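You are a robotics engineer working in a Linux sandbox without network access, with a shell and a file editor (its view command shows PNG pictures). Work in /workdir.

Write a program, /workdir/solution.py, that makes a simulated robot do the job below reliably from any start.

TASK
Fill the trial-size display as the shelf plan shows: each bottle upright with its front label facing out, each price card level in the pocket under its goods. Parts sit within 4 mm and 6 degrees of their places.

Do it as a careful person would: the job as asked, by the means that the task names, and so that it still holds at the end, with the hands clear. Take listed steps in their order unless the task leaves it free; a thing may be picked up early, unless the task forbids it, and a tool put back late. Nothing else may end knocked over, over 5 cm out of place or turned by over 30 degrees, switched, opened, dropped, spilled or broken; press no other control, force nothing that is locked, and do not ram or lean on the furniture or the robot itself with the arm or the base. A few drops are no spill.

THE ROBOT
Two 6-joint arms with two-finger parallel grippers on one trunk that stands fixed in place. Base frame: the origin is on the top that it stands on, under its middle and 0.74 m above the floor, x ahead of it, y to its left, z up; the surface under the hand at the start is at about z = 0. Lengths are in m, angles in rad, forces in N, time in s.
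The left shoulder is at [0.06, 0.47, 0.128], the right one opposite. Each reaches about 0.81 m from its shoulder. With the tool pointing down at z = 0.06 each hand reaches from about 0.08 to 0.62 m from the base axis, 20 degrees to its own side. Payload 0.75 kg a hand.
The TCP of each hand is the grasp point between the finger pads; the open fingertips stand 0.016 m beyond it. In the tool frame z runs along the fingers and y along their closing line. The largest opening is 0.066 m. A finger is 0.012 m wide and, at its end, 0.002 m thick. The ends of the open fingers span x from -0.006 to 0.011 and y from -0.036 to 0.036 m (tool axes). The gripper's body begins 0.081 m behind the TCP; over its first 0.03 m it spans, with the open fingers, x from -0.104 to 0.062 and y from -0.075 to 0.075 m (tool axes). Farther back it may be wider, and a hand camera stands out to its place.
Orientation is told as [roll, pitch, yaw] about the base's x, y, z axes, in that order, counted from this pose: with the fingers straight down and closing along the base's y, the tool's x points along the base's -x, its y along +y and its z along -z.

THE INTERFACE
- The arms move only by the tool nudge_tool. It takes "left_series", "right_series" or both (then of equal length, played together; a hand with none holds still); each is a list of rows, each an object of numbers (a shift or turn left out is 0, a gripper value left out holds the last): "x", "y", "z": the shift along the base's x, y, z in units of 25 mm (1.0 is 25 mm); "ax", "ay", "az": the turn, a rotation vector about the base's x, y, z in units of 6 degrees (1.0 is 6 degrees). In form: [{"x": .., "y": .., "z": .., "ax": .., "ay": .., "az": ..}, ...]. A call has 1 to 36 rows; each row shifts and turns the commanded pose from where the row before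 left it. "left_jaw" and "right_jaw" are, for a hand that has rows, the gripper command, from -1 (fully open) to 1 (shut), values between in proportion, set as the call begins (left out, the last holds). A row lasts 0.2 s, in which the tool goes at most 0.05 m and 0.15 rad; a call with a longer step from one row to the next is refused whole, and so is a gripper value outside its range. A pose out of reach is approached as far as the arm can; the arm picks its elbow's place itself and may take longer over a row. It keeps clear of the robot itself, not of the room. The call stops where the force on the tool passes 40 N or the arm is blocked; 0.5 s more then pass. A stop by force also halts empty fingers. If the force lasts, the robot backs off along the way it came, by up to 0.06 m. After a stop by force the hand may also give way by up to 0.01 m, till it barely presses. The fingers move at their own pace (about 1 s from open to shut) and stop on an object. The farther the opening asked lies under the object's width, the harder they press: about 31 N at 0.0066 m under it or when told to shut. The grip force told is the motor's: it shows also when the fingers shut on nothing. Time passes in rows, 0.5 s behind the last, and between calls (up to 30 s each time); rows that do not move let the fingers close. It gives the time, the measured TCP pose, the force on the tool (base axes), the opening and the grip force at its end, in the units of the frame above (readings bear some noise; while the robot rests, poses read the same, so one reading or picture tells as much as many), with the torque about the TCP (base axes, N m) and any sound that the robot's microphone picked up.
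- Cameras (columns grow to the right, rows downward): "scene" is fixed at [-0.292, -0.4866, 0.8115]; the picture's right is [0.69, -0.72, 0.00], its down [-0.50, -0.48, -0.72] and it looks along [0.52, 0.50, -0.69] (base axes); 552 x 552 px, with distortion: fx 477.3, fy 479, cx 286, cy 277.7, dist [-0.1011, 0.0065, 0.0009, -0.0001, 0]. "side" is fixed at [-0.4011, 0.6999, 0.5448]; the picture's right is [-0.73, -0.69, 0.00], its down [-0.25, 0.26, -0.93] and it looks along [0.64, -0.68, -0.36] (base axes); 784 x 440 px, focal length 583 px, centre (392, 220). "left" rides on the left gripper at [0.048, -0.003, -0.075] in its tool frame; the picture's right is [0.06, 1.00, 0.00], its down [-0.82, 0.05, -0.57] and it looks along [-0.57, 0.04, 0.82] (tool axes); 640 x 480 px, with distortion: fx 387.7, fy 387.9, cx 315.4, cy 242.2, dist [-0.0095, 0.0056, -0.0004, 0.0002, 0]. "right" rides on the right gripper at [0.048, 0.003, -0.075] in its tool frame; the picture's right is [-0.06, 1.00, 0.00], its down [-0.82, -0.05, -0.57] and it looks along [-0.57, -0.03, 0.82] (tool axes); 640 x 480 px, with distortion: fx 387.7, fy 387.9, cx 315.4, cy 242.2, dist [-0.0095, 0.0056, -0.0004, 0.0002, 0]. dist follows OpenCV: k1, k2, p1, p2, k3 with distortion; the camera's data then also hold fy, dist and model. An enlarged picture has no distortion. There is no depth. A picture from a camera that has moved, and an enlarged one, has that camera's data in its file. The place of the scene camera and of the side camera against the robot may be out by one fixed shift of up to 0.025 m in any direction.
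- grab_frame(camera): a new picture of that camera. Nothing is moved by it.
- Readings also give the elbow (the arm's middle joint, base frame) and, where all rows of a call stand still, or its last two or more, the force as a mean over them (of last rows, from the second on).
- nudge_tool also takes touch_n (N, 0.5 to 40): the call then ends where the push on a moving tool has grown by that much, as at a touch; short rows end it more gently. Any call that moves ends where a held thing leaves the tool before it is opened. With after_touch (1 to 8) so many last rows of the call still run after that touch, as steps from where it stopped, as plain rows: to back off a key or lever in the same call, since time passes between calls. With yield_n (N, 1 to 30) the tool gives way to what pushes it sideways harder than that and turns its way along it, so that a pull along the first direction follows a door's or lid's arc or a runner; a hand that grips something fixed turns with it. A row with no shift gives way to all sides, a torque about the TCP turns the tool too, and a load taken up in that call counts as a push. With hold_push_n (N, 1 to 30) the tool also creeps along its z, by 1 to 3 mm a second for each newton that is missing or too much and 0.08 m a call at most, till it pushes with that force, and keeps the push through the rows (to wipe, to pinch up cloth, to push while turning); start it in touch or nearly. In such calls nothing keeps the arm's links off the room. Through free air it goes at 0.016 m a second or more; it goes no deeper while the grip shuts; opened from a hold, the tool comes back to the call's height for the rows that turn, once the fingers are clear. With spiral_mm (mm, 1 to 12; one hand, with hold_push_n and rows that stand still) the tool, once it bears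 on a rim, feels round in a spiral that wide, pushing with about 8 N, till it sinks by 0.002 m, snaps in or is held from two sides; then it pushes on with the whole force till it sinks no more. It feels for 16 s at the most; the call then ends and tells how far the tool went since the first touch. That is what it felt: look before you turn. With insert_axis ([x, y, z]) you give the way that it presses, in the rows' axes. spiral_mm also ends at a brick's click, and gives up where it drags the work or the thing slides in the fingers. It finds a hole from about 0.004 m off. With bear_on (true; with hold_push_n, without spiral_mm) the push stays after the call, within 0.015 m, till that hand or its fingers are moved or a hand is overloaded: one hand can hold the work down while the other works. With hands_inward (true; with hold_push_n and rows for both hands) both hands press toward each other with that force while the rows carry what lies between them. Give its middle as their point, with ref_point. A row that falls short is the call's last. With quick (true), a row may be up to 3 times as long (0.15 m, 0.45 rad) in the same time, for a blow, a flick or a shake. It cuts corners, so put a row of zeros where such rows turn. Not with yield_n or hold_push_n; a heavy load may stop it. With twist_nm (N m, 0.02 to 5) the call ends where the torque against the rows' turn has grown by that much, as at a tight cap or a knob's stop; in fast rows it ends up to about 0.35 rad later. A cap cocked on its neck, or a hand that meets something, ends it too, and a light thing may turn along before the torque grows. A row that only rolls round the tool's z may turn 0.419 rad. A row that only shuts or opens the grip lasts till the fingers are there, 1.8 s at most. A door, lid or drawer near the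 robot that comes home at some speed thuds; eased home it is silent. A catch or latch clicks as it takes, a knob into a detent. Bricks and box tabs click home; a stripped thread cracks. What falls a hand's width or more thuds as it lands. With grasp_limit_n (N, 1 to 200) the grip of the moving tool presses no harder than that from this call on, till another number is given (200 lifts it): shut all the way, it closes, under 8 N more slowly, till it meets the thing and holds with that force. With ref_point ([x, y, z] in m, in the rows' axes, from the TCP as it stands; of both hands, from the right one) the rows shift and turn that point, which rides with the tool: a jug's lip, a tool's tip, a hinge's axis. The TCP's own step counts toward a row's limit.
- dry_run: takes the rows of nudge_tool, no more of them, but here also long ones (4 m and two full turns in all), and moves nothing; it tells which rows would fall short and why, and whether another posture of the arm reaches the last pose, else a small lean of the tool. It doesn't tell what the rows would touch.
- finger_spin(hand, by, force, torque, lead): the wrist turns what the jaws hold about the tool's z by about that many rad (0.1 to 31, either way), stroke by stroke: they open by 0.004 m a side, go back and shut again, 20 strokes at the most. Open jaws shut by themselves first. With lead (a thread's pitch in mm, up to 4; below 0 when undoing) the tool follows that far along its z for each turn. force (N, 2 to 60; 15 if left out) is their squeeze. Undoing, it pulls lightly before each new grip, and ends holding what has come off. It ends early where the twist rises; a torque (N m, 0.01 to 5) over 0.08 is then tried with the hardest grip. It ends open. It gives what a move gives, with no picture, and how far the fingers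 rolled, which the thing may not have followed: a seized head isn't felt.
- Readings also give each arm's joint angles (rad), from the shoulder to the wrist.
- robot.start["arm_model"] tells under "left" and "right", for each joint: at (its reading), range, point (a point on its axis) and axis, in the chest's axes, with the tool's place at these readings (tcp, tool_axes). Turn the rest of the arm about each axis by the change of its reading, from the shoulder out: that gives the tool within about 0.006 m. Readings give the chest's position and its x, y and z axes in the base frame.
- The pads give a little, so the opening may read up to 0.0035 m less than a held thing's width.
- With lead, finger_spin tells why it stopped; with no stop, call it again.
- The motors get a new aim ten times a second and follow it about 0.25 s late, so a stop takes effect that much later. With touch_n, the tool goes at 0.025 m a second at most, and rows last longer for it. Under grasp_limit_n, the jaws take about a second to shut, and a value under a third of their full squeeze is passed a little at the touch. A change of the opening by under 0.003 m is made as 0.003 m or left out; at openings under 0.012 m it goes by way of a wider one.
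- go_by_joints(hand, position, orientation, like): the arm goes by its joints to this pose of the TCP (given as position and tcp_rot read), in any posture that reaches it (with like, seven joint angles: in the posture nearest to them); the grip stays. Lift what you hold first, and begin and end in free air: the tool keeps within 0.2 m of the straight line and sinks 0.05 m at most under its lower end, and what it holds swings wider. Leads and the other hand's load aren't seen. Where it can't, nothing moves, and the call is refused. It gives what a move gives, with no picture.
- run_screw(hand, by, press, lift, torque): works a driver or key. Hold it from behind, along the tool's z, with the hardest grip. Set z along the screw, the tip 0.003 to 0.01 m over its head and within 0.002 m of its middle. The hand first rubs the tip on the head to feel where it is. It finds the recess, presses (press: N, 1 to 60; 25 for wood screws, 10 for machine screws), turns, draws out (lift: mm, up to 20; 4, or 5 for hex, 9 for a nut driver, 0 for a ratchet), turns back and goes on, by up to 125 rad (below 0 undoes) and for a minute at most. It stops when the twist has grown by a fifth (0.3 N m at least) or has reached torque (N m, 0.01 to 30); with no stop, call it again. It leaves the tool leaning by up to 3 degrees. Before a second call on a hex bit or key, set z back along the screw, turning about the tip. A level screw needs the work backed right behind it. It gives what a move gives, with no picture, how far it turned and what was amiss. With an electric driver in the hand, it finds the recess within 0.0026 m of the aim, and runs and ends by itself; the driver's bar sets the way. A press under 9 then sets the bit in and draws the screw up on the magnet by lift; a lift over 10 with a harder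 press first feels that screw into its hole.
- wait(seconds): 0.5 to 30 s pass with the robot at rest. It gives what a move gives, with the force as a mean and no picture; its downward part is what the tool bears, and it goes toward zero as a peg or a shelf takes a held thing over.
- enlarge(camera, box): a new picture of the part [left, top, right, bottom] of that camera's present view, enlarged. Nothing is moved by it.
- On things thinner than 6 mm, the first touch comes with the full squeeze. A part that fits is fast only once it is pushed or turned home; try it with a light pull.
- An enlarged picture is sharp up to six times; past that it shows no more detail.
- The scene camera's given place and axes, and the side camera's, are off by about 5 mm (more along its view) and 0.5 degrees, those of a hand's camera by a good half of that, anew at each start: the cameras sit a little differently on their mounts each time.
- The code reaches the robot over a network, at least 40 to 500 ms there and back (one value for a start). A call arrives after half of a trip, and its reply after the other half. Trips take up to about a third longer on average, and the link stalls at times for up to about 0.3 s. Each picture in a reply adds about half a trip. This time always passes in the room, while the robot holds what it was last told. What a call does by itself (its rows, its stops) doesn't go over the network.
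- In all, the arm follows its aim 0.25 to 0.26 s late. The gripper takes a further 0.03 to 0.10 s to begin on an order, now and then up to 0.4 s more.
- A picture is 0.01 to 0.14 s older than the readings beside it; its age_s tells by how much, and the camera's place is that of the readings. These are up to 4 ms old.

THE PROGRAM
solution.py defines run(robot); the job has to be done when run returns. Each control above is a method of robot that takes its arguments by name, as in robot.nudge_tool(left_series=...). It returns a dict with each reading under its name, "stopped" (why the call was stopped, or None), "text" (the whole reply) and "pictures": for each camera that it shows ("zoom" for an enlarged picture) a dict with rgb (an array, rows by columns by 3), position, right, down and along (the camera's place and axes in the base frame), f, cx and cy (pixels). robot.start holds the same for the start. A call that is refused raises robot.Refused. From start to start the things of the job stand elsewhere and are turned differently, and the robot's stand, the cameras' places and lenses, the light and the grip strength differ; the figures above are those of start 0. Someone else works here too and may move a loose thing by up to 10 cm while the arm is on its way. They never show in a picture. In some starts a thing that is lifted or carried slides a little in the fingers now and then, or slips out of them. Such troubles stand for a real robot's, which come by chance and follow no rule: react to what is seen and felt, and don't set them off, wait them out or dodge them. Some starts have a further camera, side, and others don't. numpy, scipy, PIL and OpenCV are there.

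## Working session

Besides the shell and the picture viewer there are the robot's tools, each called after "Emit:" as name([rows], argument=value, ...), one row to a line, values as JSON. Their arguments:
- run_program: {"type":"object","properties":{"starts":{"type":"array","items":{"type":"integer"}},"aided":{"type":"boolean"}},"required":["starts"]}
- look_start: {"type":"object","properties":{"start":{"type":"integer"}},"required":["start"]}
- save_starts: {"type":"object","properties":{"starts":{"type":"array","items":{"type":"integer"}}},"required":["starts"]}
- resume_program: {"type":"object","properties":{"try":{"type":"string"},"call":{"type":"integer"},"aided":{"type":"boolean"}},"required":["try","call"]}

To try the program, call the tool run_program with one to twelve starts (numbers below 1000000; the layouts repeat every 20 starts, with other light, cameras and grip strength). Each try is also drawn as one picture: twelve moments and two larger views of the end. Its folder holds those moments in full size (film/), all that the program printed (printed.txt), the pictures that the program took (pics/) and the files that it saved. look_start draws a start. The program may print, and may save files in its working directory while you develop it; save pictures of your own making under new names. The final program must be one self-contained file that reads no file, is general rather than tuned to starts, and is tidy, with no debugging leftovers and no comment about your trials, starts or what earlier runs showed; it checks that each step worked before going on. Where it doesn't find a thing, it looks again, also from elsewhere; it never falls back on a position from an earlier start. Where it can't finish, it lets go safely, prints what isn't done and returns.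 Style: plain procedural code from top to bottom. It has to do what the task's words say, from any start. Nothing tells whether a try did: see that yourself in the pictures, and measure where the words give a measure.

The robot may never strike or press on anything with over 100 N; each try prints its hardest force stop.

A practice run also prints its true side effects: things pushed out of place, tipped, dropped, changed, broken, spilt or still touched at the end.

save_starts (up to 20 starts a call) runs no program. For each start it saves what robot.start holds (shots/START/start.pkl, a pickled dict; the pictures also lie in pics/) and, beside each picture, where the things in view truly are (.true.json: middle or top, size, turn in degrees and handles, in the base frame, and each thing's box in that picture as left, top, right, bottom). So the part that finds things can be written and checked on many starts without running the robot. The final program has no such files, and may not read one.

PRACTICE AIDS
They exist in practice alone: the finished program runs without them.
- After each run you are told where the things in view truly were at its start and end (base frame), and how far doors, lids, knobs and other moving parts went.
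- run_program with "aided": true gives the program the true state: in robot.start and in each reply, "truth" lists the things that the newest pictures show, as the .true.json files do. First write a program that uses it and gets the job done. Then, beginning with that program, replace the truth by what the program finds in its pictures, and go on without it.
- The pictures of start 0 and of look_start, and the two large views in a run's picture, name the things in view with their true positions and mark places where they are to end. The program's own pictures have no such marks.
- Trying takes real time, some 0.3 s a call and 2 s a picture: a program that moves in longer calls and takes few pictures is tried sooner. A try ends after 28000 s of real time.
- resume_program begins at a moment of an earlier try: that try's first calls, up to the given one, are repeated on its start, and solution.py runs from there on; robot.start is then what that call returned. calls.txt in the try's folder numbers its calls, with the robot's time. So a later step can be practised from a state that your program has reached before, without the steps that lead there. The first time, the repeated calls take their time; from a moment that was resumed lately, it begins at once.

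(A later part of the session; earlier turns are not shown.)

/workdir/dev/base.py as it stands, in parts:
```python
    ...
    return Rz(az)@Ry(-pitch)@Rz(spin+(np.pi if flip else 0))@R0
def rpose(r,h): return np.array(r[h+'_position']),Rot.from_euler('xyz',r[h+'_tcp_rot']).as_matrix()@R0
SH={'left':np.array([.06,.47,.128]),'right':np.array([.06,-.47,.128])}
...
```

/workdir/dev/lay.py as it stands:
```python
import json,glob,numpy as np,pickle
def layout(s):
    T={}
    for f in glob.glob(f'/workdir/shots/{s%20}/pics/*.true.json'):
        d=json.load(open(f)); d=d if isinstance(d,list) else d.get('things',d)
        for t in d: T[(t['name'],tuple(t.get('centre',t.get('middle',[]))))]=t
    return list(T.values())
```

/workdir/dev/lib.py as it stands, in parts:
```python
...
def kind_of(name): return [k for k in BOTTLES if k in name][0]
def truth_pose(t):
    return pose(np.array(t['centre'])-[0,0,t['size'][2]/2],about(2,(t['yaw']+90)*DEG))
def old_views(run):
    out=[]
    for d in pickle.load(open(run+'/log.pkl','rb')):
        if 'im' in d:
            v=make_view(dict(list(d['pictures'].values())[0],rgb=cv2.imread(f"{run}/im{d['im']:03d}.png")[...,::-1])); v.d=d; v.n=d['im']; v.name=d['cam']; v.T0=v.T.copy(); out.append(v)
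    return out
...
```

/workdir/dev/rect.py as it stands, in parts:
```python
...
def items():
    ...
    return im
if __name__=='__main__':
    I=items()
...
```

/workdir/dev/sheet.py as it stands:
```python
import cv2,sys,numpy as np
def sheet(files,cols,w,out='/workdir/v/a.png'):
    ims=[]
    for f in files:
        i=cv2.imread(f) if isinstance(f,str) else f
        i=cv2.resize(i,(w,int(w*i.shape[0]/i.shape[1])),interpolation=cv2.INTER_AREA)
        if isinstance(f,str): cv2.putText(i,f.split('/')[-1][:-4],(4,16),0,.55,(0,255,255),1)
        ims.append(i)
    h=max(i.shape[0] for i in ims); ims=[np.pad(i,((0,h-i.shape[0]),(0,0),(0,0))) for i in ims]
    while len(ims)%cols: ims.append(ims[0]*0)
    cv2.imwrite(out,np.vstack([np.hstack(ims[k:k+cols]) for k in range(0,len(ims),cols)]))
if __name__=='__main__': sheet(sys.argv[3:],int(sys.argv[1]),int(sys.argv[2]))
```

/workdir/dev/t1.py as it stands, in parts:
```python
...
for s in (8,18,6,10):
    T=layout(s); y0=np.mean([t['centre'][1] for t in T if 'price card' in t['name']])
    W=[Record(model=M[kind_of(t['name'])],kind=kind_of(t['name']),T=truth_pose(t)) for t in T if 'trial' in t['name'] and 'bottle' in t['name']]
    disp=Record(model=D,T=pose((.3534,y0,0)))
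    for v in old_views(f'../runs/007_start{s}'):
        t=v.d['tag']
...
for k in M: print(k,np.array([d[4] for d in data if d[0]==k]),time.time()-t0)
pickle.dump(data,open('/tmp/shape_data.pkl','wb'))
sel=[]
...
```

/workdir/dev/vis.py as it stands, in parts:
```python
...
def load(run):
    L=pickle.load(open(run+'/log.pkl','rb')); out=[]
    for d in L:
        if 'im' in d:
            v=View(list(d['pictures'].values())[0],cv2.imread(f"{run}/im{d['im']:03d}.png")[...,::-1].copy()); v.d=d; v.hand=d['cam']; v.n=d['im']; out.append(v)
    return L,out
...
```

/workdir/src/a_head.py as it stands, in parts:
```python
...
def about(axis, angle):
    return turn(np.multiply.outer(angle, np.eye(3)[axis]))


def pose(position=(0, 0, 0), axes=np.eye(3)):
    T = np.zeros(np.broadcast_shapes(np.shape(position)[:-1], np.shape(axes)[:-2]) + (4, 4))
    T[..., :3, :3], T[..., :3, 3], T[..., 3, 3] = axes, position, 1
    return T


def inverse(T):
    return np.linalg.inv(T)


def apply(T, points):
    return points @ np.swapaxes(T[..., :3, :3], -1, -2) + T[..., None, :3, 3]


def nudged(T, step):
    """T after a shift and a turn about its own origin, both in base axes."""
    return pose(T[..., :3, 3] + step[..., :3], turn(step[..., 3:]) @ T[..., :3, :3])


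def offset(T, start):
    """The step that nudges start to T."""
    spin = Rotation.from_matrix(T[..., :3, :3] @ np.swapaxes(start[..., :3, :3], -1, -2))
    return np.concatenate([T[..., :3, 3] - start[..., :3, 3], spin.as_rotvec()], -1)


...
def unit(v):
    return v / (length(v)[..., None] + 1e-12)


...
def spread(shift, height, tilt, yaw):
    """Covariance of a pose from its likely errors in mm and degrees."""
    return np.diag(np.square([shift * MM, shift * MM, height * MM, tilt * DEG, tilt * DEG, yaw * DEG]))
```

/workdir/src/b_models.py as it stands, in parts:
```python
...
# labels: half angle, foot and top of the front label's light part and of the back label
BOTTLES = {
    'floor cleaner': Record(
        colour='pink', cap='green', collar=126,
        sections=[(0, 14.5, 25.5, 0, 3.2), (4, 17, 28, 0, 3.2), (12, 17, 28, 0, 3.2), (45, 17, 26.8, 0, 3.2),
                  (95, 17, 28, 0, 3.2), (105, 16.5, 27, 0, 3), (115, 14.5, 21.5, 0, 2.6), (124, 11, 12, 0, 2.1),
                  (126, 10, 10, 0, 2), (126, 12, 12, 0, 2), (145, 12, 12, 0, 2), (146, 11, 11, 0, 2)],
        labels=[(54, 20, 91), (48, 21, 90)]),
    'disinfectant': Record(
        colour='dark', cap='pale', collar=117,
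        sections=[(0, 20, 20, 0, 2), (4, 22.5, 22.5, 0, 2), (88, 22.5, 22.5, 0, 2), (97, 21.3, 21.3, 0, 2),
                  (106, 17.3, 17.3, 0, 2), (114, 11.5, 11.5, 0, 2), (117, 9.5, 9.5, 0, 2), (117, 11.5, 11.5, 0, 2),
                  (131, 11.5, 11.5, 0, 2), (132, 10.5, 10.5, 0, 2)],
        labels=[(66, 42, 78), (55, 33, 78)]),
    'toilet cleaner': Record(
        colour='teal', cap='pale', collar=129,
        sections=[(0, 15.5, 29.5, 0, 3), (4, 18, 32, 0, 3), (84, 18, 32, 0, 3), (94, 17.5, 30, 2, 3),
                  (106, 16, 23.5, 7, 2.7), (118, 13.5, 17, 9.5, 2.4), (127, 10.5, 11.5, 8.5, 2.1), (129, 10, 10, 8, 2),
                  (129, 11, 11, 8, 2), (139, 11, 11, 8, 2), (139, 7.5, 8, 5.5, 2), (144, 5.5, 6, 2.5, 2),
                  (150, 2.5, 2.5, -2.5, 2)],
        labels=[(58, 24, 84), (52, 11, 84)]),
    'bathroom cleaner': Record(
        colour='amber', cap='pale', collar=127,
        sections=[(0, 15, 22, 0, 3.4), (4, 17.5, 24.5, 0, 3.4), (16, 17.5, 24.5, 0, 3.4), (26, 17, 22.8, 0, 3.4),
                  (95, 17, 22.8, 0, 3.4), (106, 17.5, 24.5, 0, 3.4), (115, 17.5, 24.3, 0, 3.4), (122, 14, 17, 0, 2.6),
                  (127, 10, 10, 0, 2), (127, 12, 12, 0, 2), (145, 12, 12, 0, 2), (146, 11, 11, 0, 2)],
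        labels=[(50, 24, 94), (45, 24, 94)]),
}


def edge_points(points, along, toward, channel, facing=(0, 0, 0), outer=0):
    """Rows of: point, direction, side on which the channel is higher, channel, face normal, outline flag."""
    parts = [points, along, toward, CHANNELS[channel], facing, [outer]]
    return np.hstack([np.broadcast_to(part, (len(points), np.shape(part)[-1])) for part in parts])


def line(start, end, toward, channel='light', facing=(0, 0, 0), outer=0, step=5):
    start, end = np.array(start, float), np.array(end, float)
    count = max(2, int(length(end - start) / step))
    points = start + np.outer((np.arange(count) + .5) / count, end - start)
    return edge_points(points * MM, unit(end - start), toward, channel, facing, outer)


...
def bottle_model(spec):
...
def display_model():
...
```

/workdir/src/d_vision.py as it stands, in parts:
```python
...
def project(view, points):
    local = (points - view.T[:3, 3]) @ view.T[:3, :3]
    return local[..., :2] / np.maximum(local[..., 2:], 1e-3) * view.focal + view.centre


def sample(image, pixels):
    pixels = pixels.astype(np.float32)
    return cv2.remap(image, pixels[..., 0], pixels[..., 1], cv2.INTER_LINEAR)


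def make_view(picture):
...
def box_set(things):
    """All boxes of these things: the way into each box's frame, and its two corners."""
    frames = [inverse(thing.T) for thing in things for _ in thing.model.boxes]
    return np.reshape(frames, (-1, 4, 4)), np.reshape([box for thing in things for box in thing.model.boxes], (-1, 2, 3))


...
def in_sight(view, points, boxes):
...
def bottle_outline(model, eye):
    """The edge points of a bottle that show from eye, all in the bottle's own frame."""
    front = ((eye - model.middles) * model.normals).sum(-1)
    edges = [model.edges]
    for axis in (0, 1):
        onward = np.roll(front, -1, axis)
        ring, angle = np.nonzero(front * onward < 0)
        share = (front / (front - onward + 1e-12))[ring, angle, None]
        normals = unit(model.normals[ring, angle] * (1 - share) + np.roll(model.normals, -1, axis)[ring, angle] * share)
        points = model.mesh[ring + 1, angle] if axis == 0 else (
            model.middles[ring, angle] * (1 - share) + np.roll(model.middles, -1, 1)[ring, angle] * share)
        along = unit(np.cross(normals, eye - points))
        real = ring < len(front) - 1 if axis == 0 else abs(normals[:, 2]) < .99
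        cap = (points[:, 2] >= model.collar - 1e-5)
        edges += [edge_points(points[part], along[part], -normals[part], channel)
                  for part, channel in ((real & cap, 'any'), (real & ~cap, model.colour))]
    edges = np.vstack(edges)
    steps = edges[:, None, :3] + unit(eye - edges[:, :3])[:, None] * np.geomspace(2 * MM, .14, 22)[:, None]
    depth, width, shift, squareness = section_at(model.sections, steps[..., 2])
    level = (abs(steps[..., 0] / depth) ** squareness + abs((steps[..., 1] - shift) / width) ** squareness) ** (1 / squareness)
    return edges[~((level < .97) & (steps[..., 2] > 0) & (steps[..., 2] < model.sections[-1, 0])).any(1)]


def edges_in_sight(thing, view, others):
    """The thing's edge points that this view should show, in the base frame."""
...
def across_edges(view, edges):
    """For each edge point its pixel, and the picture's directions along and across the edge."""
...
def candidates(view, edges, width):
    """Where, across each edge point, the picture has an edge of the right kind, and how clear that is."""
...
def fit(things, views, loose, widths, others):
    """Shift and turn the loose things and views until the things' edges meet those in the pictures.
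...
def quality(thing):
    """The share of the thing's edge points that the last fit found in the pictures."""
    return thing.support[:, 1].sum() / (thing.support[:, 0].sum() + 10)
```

View /workdir/v/a.png

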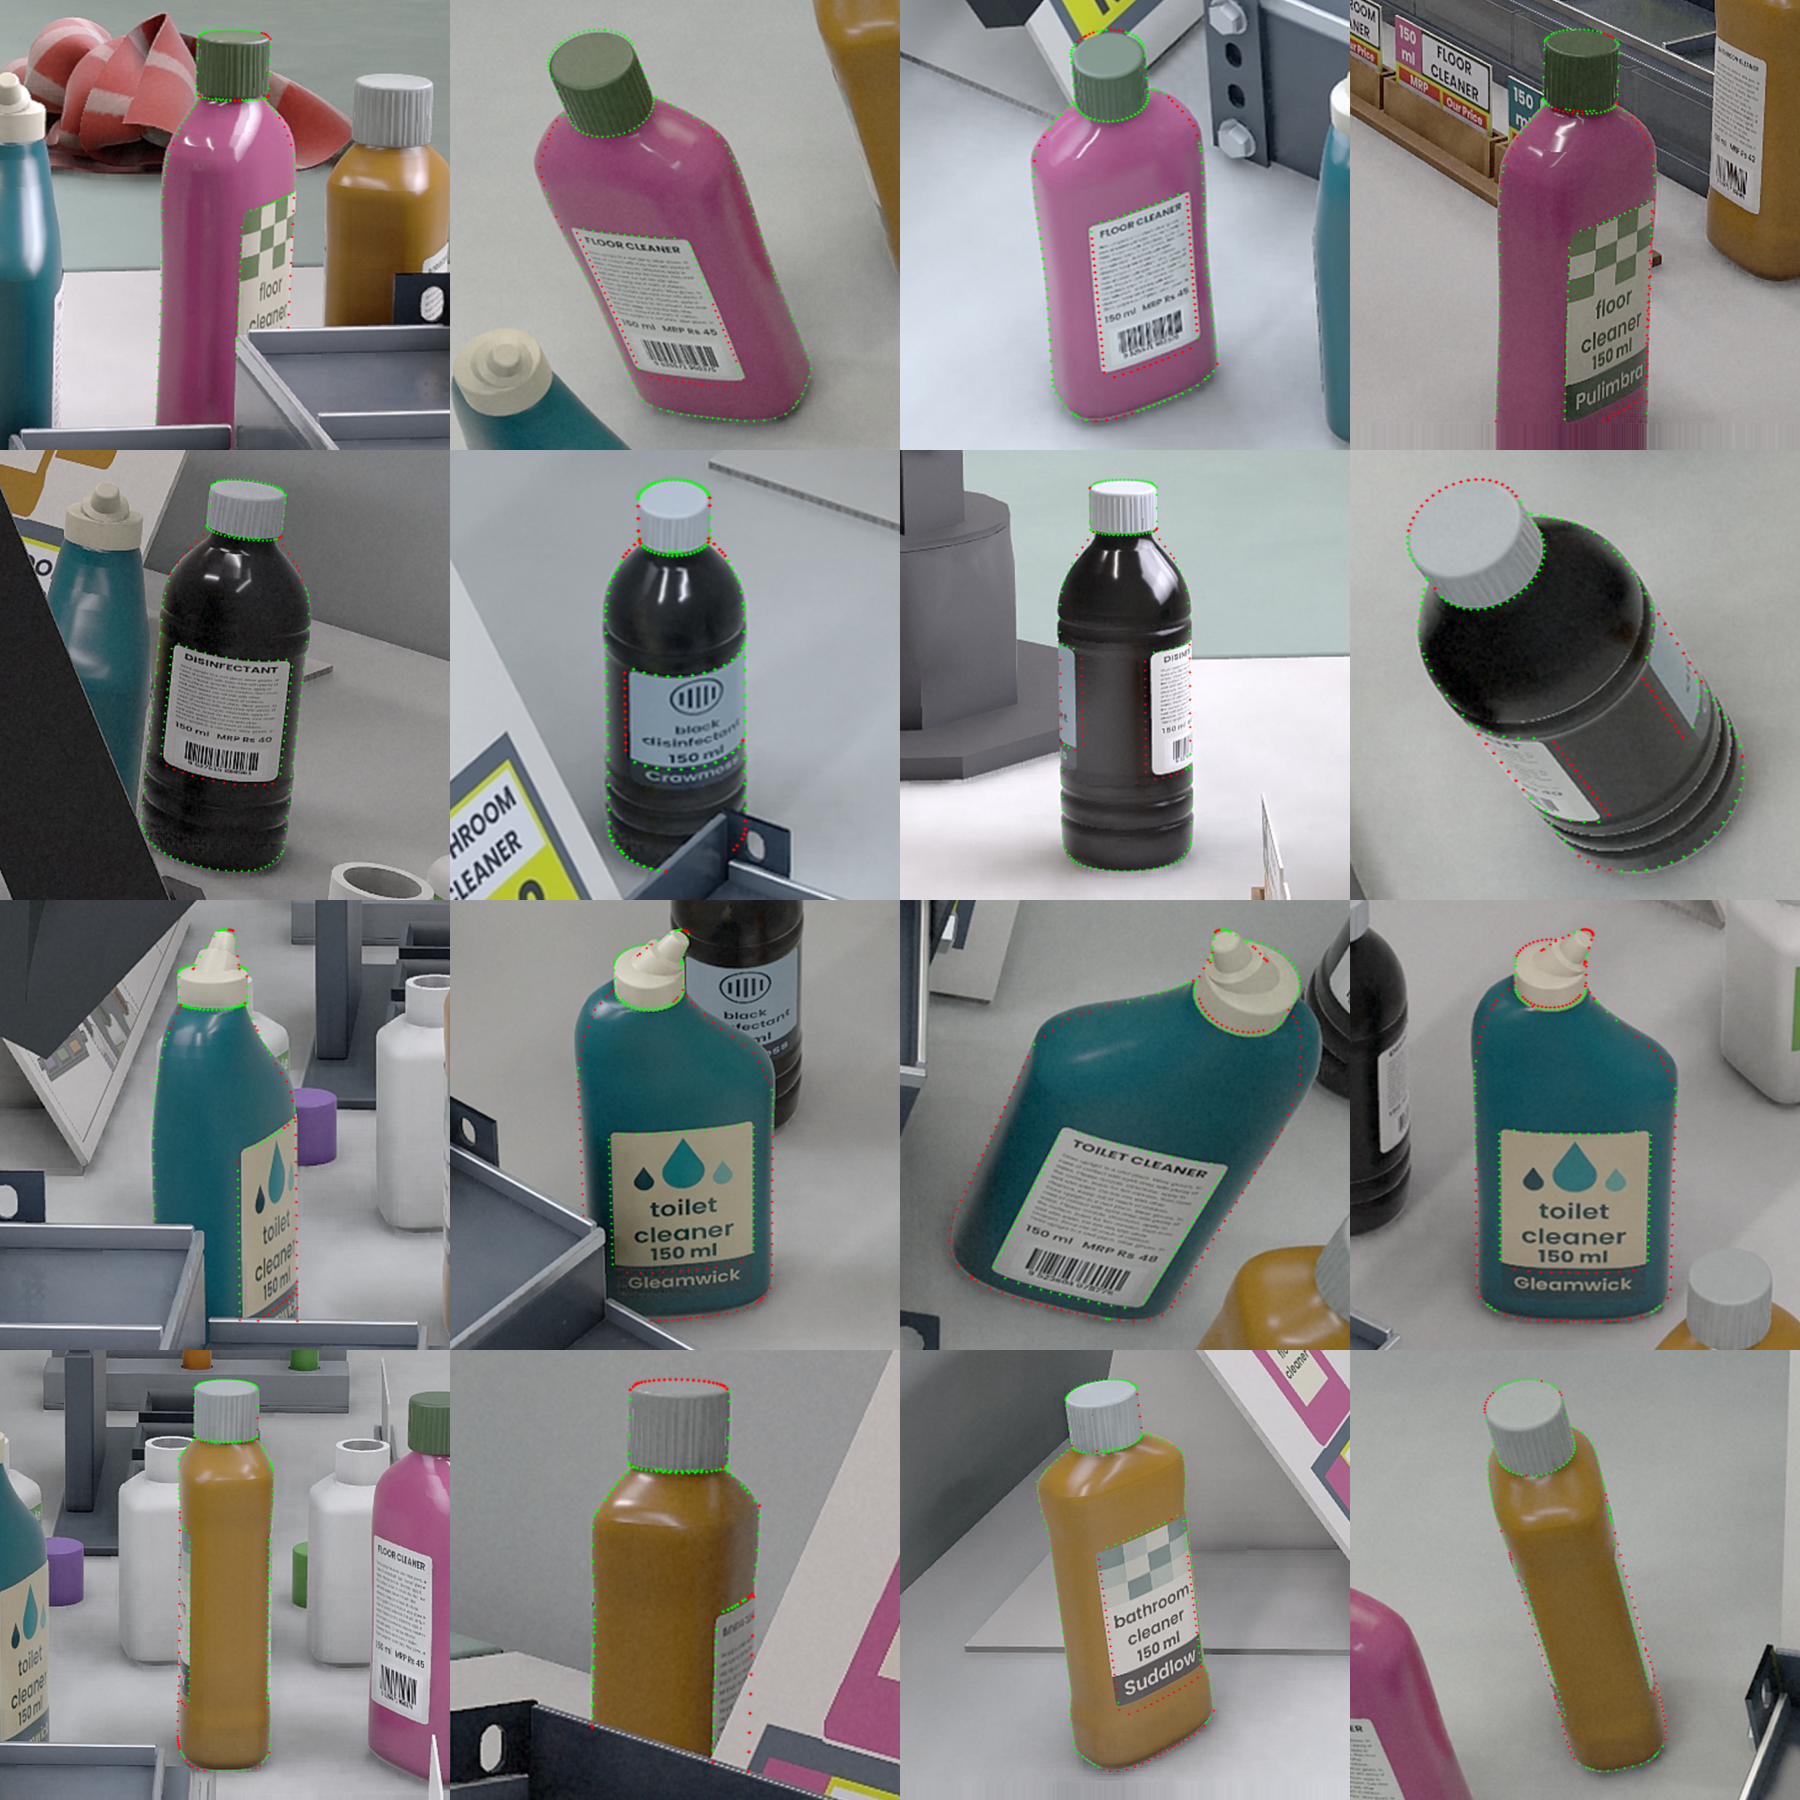

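```bash
cd /workdir/dev; python3 - <<'E'
import re
s=open('../src/d_vision.py').read()
s=s.replace("""    edges = np.vstack(edges)
    steps =""","""    edges = np.vstack(edges)
    edges = edges[np.unique(np.round(edges[:, :3] / (2.5 * MM)) @ [1, 100, 10000], return_index=True)[1]]
    steps =""")
open('../src/d_vision.py','w').write(s)
E
cat > shape.py <<'E'
from lib import *
from scipy.spatial import cKDTree
import copy
def fit_shape(k,data,its=(2,1.5,1,1,.7,.7,.7)):
    spec=copy.deepcopy(BOTTLES[k]); S=np.array(spec.sections,float); Lb=np.array(spec.labels,float); n=len(S); P=[]
    ic=[i for i in range(n) if S[i,0]==spec.collar]
    rnd=k=='disinfectant'
    for i in range(ic[0]):
        P+= [([(0,i,1),(0,i,2)],1.5)] if rnd else [([(0,i,1)],1.),([(0,i,2)],1.5),([(0,i,4)],.3)]
        if k=='toilet cleaner' and i>=2: P.append(([(0,i,3)],1.5))
        if i>0: P.append(([(0,i,0)],2.))
    P+=[([(0,i,j) for i in (ic[1],ic[1]+1) for j in (1,2)],.5),([(0,i,0) for i in ic],1.)]
    if k=='toilet cleaner':
        P+=[([(0,i,3) for i in (ic[0],ic[1],ic[1]+1)],1.),([(0,i,0) for i in (ic[1]+1,ic[1]+2)],1.)]
        for i in range(ic[1]+2,n): P+=[([(0,i,j)],1.) for j in (1,2,3)]
    else: P+=[([(0,n-2,0),(0,n-1,0)],.3)]
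    P+=[([(1,i,j)],5.) for i in (0,1) for j in range(3)]
    def build(x):
        A=[S.copy(),Lb.copy()]
        for (idx,sg),v in zip(P,x):
            for a,i,j in idx: A[a][i,j]+=v*sg
        sp=copy.copy(spec); sp.sections=A[0]; sp.labels=A[1]; sp.collar=A[0][ic[0],0]
        return sp,bottle_model(sp)
    x=np.zeros(len(P))
    for w in its:
        sp,m=build(x); ms=[build(x+.1*np.eye(len(x))[i])[1] for i in range(len(x))]; H=np.eye(len(x))*1.; g=-x*1.; Q=[]
        for v,b,W,T0,Tb in data:
            b.model=m; fit([b],[v],[(v,T0,spread(.7,.7,.05,.05)),(b,Tb,spread(.4,.1,.05,.4))],[w],W); Q.append(quality(b))
            e=edges_in_sight(b,v,W)
            if len(e)<20: continue
            f=candidates(v,e,w*MM); lk=f.clear*np.exp(-.5*(f.places/f.widths)**2); r=(lk*f.places).sum(1)/(lk.sum(1)+1e-9); wt=.3*lk.sum(1)/(lk.sum(1)+.3)/f.widths[:,0]**2
            J=np.zeros((len(e),len(x)))
            for i,mi in enumerate(ms):
                b.model=mi; e2=edges_in_sight(b,v,[]); u,_,ac=across_edges(v,e2)
                d,j=cKDTree(np.c_[e2[:,:3]/MM,3*ac]).query(np.c_[e[:,:3]/MM,3*f.across]); J[:,i]=np.clip(((u[j]-f.pixels)*unit(ac[j]+f.across)).sum(1)/.1*(d<1.2),-3*P[i][1]*f.widths[:,0]/w,3*P[i][1]*f.widths[:,0]/w)
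            b.model=m; H+=J.T@(J*wt[:,None]); g+=J.T@(wt*r)
        x+=1.3*np.linalg.solve(H,g)
    sp,m=build(x); print(k,np.mean(Q).round(2),'collar=',round(sp.collar,1)); print([tuple(float(a) for a in r.round(1)) for r in sp.sections]); print([tuple(float(a) for a in r.round(1)) for r in sp.labels])
if __name__=='__main__':
    D=pickle.load(open('/tmp/shape_data.pkl','rb'))
    for k in BOTTLES: fit_shape(k,[(v,b,W,v.T.copy(),b.T.copy()) for kk,v,b,W,q in D if kk==k and q>.25],(3,2,2,1.5,1,1,.7,.7,.7))
E
time python3 shape.py
```

```text
floor cleaner 0.61 collar= 125.4
[(0.0, 12.4, 24.4, 0.0, 3.2), (3.8, 16.6, 27.6, 0.0, 3.2), (12.0, 16.9, 27.9, 0.0, 3.2), (45.4, 16.6, 27.1, 0.0, 3.3), (95.1, 16.9, 28.4, 0.0, 3.3), (107.1, 16.3, 28.1, 0.0, 3.0), (114.8, 14.6, 22.9, 0.0, 2.6), (123.1, 11.0, 11.4, 0.0, 2.1), (125.4, 10.0, 10.0, 0.0, 2.0), (125.4, 11.7, 11.7, 0.0, 2.0), (144.4, 11.7, 11.7, 0.0, 2.0), (145.4, 11.0, 11.0, 0.0, 2.0)]
[(54.2, 24.3, 90.3), (50.3, 24.0, 90.1)]
disinfectant 0.71 collar= 117.2
[(0.0, 20.4, 20.4, 0.0, 2.0), (5.2, 22.7, 22.7, 0.0, 2.0), (88.7, 22.8, 22.8, 0.0, 2.0), (96.6, 21.4, 21.4, 0.0, 2.0), (104.7, 16.7, 16.7, 0.0, 2.0), (112.7, 10.3, 10.3, 0.0, 2.0), (117.2, 9.5, 9.5, 0.0, 2.0), (117.2, 11.3, 11.3, 0.0, 2.0), (130.8, 11.3, 11.3, 0.0, 2.0), (131.8, 10.5, 10.5, 0.0, 2.0)]
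[(58.8, 43.1, 77.9), (50.4, 34.4, 77.8)]
toilet cleaner 0.51 collar= 128.4
[(0.0, 13.6, 28.2, 0.0, 3.0), (4.9, 17.4, 30.8, 0.0, 3.4), (83.6, 17.6, 31.3, -0.3, 3.5), (95.2, 16.8, 31.6, 0.2, 3.0), (107.0, 14.1, 25.6, 6.8, 2.8), (119.2, 12.3, 18.7, 11.9, 2.5), (128.5, 10.9, 12.4, 10.1, 2.2), (128.4, 10.0, 10.0, 7.8, 2.0), (128.4, 11.1, 11.1, 7.8, 2.0), (138.4, 11.1, 11.1, 7.8, 2.0), (138.4, 9.0, 8.2, 5.9, 2.0), (144.0, 5.5, 6.7, 3.1, 2.0), (150.0, 2.5, 2.0, -1.9, 2.0)]
[(57.0, 26.0, 84.4), (53.0, 11.0, 84.7)]
bathroom cleaner 0.59 collar= 126.6
[(0.0, 14.1, 21.3, 0.0, 3.3), (3.8, 16.9, 24.2, 0.0, 3.3), (16.5, 17.1, 24.5, 0.0, 3.4), (26.3, 16.6, 22.7, 0.0, 3.7), (95.3, 16.8, 22.4, 0.0, 3.6), (106.5, 17.2, 24.2, 0.0, 3.5), (115.0, 17.2, 24.2, 0.0, 3.3), (121.7, 13.8, 17.6, 0.0, 2.6), (126.6, 10.0, 10.0, 0.0, 2.0), (126.6, 12.0, 12.0, 0.0, 2.0), (144.9, 12.0, 12.0, 0.0, 2.0), (145.9, 11.0, 11.0, 0.0, 2.0)]
[(52.1, 27.6, 92.6), (47.4, 27.2, 92.7)]
real	0m36.016s
user	0m35.483s
sys	0m0.382s
```

```bash
cd /workdir/dev; python3 - <<'E'
import re
s=open('../src/b_models.py').read()
a=s.index("BOTTLES = {"); b=s.index("def edge_points")
s=s[:a]+'''BOTTLES = {
    'floor cleaner': Record(
        colour='pink', cap='green', collar=125.6,
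        sections=[(0, 12.4, 24.4, 0, 3.2), (3.8, 16.6, 27.6, 0, 3.2), (12, 16.9, 27.9, 0, 3.2), (45.4, 16.6, 27.1, 0, 3.3),
                  (95.1, 16.9, 28.2, 0, 3.3), (107.1, 16.3, 28.1, 0, 3), (114.8, 14.6, 22.9, 0, 2.6), (123.1, 11, 11.4, 0, 2.1),
                  (125.6, 10, 10, 0, 2), (125.6, 11.8, 11.8, 0, 2), (144.7, 11.8, 11.8, 0, 2), (145.7, 11, 11, 0, 2)],
        labels=[(54.2, 24.3, 90.3), (50.3, 24, 90.1)]),
    'disinfectant': Record(
        colour='dark', cap='pale', collar=117.2,
        sections=[(0, 20.4, 20.4, 0, 2), (5.2, 22.7, 22.7, 0, 2), (88.7, 22.7, 22.7, 0, 2), (96.6, 21.4, 21.4, 0, 2),
                  (104.7, 16.7, 16.7, 0, 2), (112.7, 10.3, 10.3, 0, 2), (117.2, 9.5, 9.5, 0, 2), (117.2, 11.3, 11.3, 0, 2),
                  (130.8, 11.3, 11.3, 0, 2), (131.8, 10.5, 10.5, 0, 2)],
        labels=[(58.8, 43.1, 77.9), (50.4, 34.4, 77.8)]),
    'toilet cleaner': Record(
        colour='teal', cap='pale', collar=128.5,
        sections=[(0, 13.6, 28.2, 0, 3), (4.9, 17.4, 30.8, 0, 3.4), (83.6, 17.6, 31.3, 0, 3.5), (95.2, 16.8, 31.6, .2, 3),
                  (107, 14.1, 25.6, 6.8, 2.8), (119.2, 12.3, 18.7, 11.9, 2.5), (125, 11.5, 15, 11.5, 2.3), (128.5, 10, 10, 7.8, 2),
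                  (128.5, 11.1, 11.1, 7.8, 2), (138.4, 11.1, 11.1, 7.8, 2), (138.4, 9, 8.2, 5.9, 2), (144, 5.5, 6.7, 3.1, 2),
                  (150, 2.5, 2, -1.9, 2)],
        labels=[(57, 26, 84.4), (53, 11, 84.7)]),
    'bathroom cleaner': Record(
        colour='amber', cap='pale', collar=126.6,
        sections=[(0, 14.1, 21.3, 0, 3.3), (3.8, 16.9, 24.2, 0, 3.3), (16.5, 17.1, 24.5, 0, 3.4), (26.3, 16.6, 22.7, 0, 3.7),
                  (95.3, 16.8, 22.4, 0, 3.6), (106.5, 17.2, 24.2, 0, 3.5), (115, 17.2, 24.2, 0, 3.3), (121.7, 13.8, 17.6, 0, 2.6),
                  (126.6, 10, 10, 0, 2), (126.6, 12, 12, 0, 2), (144.9, 12, 12, 0, 2), (145.9, 11, 11, 0, 2)],
        labels=[(52.1, 27.6, 92.6), (47.4, 27.2, 92.7)]),
}


'''+s[b:]
open('../src/b_models.py','w').write(s)
E
cat > fing.py <<'E'
from lib import *
from scipy.optimize import least_squares
def model(x):
    zt,xa,xb,la,lb,xb0=x; E=[]
    for s in (-33,33):
        E+=[line((xa+1,s,zt),(xb-1,s,zt),(0,0,1),step=.5),line((xa-la*1,s,zt-1),(xa-la*45,s,zt-45),(-1,0,0),step=1.5),line((xb0+lb*1,s,zt-1),(xb0+lb*40,s,zt-40),(1,0,0),step=1.5)]
    return Record(edges=np.vstack(E),boxes=np.zeros((0,2,3)))
V=[]
for s in range(20):
    d=pickle.load(open(f'../shots/{s}/start.pkl','rb'))
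    for h in ('left','right'):
        v=make_view(d['pictures'][h]); Tt=pose(d[h+'_position'],Rotation.from_euler('xyz',d[h+'_tcp_rot']).as_matrix()@np.diag([-1,1,-1])); v.T=inverse(Tt)@v.T; v.T0=v.T.copy(); v.h=h; V.append(v)
x=np.array([15,-1,9,.165,.29,9.5])
for it in range(5):
    th=Record(model=model(x),T=pose()); Q=[];O=[];F=[]
    for v in V:
        v.T=v.T0.copy(); fit([th],[v],[(v,v.T0,spread(2,2,.3,.3))],[2.5,1.5,.8,.4,.2,.2],[]); Q.append(quality(th)); O.append(offset(v.T,v.T0))
        f=candidates(v,th.model.edges,.2*MM); lk=f.clear*np.exp(-.5*(f.places/f.widths)**2); F.append((f.pixels+f.across*((lk*f.places).sum(1)/(lk.sum(1)+1e-9))[:,None],f.across,lk.sum(1)))
    Q=np.array(Q);O=np.array(O); g=np.nonzero(Q>.5)[0]; m=O[g].mean(0)
    def res(x):
        e=model(x).edges; out=[]
        for i in g:
            v=Record(**vars(V[i])); v.T=nudged(v.T,-m); u,al,ac=across_edges(v,e[:len(F[i][0])] if len(e)>=len(F[i][0]) else np.vstack([e,e[-1:].repeat(len(F[i][0])-len(e),0)]))
            out.append(((u-F[i][0])*ac).sum(1)*np.sqrt(F[i][2]))
        return np.concatenate(out)
    print(x,len(g),m*1e3,O[g].std(0)*1e3)
    x=least_squares(res,x,loss='soft_l1',diff_step=1e-3).x
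np.set_printoptions(precision=3);print(x,Q, V[0].T0,V[1].T0)
E
sed -i 's/count = max(2, int(length(end - start) \/ step))/count = max(2, round(length(end - start) \/ step))/' ../src/b_models.py; python3 fing.py
```

```text
[15.   -1.    9.    0.17  0.29  9.5 ] 27 [-0.51 -0.54 -1.19 -0.56  2.05  0.49] [1.91 1.71 2.29 3.86 2.39 2.48]
[15.89 -1.24  9.    0.15  0.31  9.68] 31 [-0.03 -0.53 -0.21 -0.01  1.65  0.37] [1.65 1.62 2.33 3.76 3.89 2.82]
[15.88 -1.25  9.    0.15  0.31  9.61] 35 [ 0.08 -0.44 -0.24  0.28  1.59 -0.05] [1.61 1.58 2.37 4.06 4.02 3.11]
[15.84 -1.26  8.99  0.16  0.32  9.38] 36 [-0.04 -0.48 -0.12  0.33  1.17 -0.13] [1.58 1.55 2.37 4.24 4.15 3.1 ]
[15.84 -1.26  8.99  0.16  0.32  9.36] 36 [-0.03 -0.48 -0.11  0.32  0.95 -0.14] [1.58 1.55 2.37 4.25 4.14 3.08]
[15.943 -1.398  8.415  0.157  0.322  9.194] [0.835 0.754 0.871 0.8   0.493 0.62  0.396 0.674 0.865 0.836 0.537 0.619 0.866 0.832 0.551 0.745 0.472 0.699 0.697 0.721 0.691 0.752 0.512 0.773 0.673 0.794 0.588 0.726 0.401 0.733 0.538 0.553 0.85
 0.693 0.552 0.552 0.609 0.766 0.58  0.792] [[ 0.06  -0.818 -0.572  0.047]
 [ 0.998  0.049  0.035 -0.003]
 [-0.001 -0.573  0.819 -0.076]
 [ 0.     0.     0.     1.   ]] [[-0.061 -0.818 -0.572  0.048]
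 [ 0.998 -0.05  -0.034  0.001]
 [-0.001 -0.573  0.819 -0.075]
 [ 0.     0.     0.     1.   ]]
```

```bash
cd /workdir/dev; cat > col.py <<'E'
from lib import *
from lay import layout
M={k:bottle_model(s) for k,s in BOTTLES.items()}; D=display_model()
def balanced(rgb):
    roots=np.sqrt(cv2.GaussianBlur(rgb,(0,0),1).astype(np.float32)+2)
    px=roots[::4,::4].reshape(-1,3); px=px[px.min(1)>np.percentile(px.min(1),65)]
    return roots/np.median(px,0)
def feats(r):
    lum=r.mean(-1); c=r/lum[...,None]; a=(2*c[...,0]-c[...,1]-c[...,2])/2.45; b=(c[...,1]-c[...,2])/1.41
    return lum,np.hypot(a,b),np.degrees(np.arctan2(b,a))
C=pickle.load(open('c7.pkl','rb')); S={}
for s in (8,18,6,10):
    T=layout(s); y0=np.mean([t['centre'][1] for t in T if 'price card' in t['name']])
    W=[Record(model=M[kind_of(t['name'])],kind=kind_of(t['name']),T=truth_pose(t)) for t in T if 'trial' in t['name'] and 'bottle' in t['name']]+[Record(model=D,kind='display',T=pose((.3534,y0,0)))]
    for v in old_views(f'../runs/007_start{s}'):
        if v.d['box'] is not None: continue
        p,dR=C[s,v.name]; v.T=pose(p,dR@v.T[:3,:3]); r=balanced(v.rgb)
        for w in W:
            sp=w.model.spots; X=apply(w.T,sp[:,:3]); N=sp[:,3:6]@w.T[:3,:3].T
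            ok=((unit(v.T[:3,3]-X)*N).sum(1)>.45)&in_sight(v,X,box_set([o for o in W if o is not w]))
            if ok.any():
                f=np.array(feats(sample(r,project(v,X[ok])[None])[0])).T
                for c,ff in zip(sp[ok,6],f): S.setdefault((w.kind,COLOURS[int(c)]),[]).append(ff)
for k,f in S.items():
    f=np.array(f); m=np.degrees(np.angle(np.exp(1j*np.radians(f[:,2])).mean())); f[:,2]=(f[:,2]-m+180)%360-180+m
    print(k,len(f),*np.percentile(f,[12,30,50,70,88],axis=0).T)
# board
L=old_views('../runs/007_start10'); v=L[0]; p,dR=C[10,'scene']; v.T=pose(p,dR@v.T[:3,:3])
L=old_views('../runs/007_start18'); v2=L[0]; p,dR=C[18,'scene']; v2.T=pose(p,dR@v2.T[:3,:3])
ims=[]
for vv,c,yaw in ((v,(.552,.07,0),-1),(v2,(.564,.07,0),2)):
    k=2;U,Z=np.meshgrid(np.arange(-230,230,1/k),np.arange(340,-20,-1/k)); t=35*DEG
    X=np.stack([-96.5+Z*np.sin(t),-U,3+Z*np.cos(t)],-1)*MM
    im=sample(vv.rgb,project(vv,apply(pose(c,about(2,yaw*DEG)),X.reshape(-1,3)).reshape(X.shape)))[...,::-1].copy()
    for z in range(0,341,20):
        for u in range(-220,221,20): cv2.circle(im,((u+230)*k,(340-z)*k),1,(0,0,255),-1)
        cv2.putText(im,str(z),(0,(340-z)*k+4),0,.35,(0,0,255))
    for u in range(-220,221,20): cv2.putText(im,str(u),((u+230)*k-10,10),0,.35,(0,0,255))
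    ims.append(im)
sheet(ims,2,920)
E
python3 col.py
```

```text
('floor cleaner', 'pink') 326 [0.59 0.66 0.72 0.76 0.85] [0.08 0.17 0.24 0.27 0.32] [-34.53 -31.73 -29.99 -28.27 -25.47]
('floor cleaner', 'green') 53 [0.47 0.55 0.59 0.63 0.7 ] [0.05 0.08 0.11 0.13 0.16] [  4.18  54.65  88.56  99.92 105.93]
('floor cleaner', 'pale') 112 [0.55 0.8  0.87 0.91 0.99] [0.01 0.03 0.05 0.06 0.08] [-125.55  -28.12  -22.25   26.56   66.04]
('disinfectant', 'dark') 317 [0.32 0.37 0.44 0.5  0.61] [0.01 0.02 0.02 0.04 0.06] [-163.46 -137.72 -120.68  -59.84    7.1 ]
('disinfectant', 'pale') 142 [0.53 0.77 0.84 0.89 1.01] [0.01 0.01 0.02 0.03 0.08] [-204.31 -155.18 -145.38 -124.62  -28.56]
('toilet cleaner', 'teal') 323 [0.47 0.5  0.55 0.6  0.67] [0.06 0.15 0.26 0.33 0.44] [-180.   -173.57 -172.4  -171.11 -167.57]
('toilet cleaner', 'pale') 129 [0.7  0.77 0.83 0.87 1.  ] [0.02 0.04 0.05 0.06 0.07] [ 23.98  52.81  64.3   80.75 141.26]
('bathroom cleaner', 'amber') 320 [0.55 0.59 0.63 0.67 0.76] [0.1  0.24 0.36 0.43 0.47] [29.38 35.92 38.01 39.4  40.58]
('bathroom cleaner', 'pale') 135 [0.64 0.74 0.83 0.89 0.93] [0.01 0.02 0.03 0.03 0.08] [-76.28  19.9   32.3   43.13 166.  ]
('display', 'slate') 201 [0.51 0.59 0.63 0.67 0.77] [0.02 0.04 0.07 0.08 0.11] [-150.96 -147.74 -143.64 -133.41 -102.63]
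('display', 'pale') 85 [0.49 0.64 0.91 0.98 1.01] [0.   0.01 0.01 0.02 0.05] [-176.27 -140.92 -121.48  -60.72   -3.61]
('display', 'yellow') 51 [0.45 0.48 0.51 0.55 0.62] [0.41 0.48 0.52 0.59 0.66] [62.3  64.62 66.12 67.07 68.94]
```

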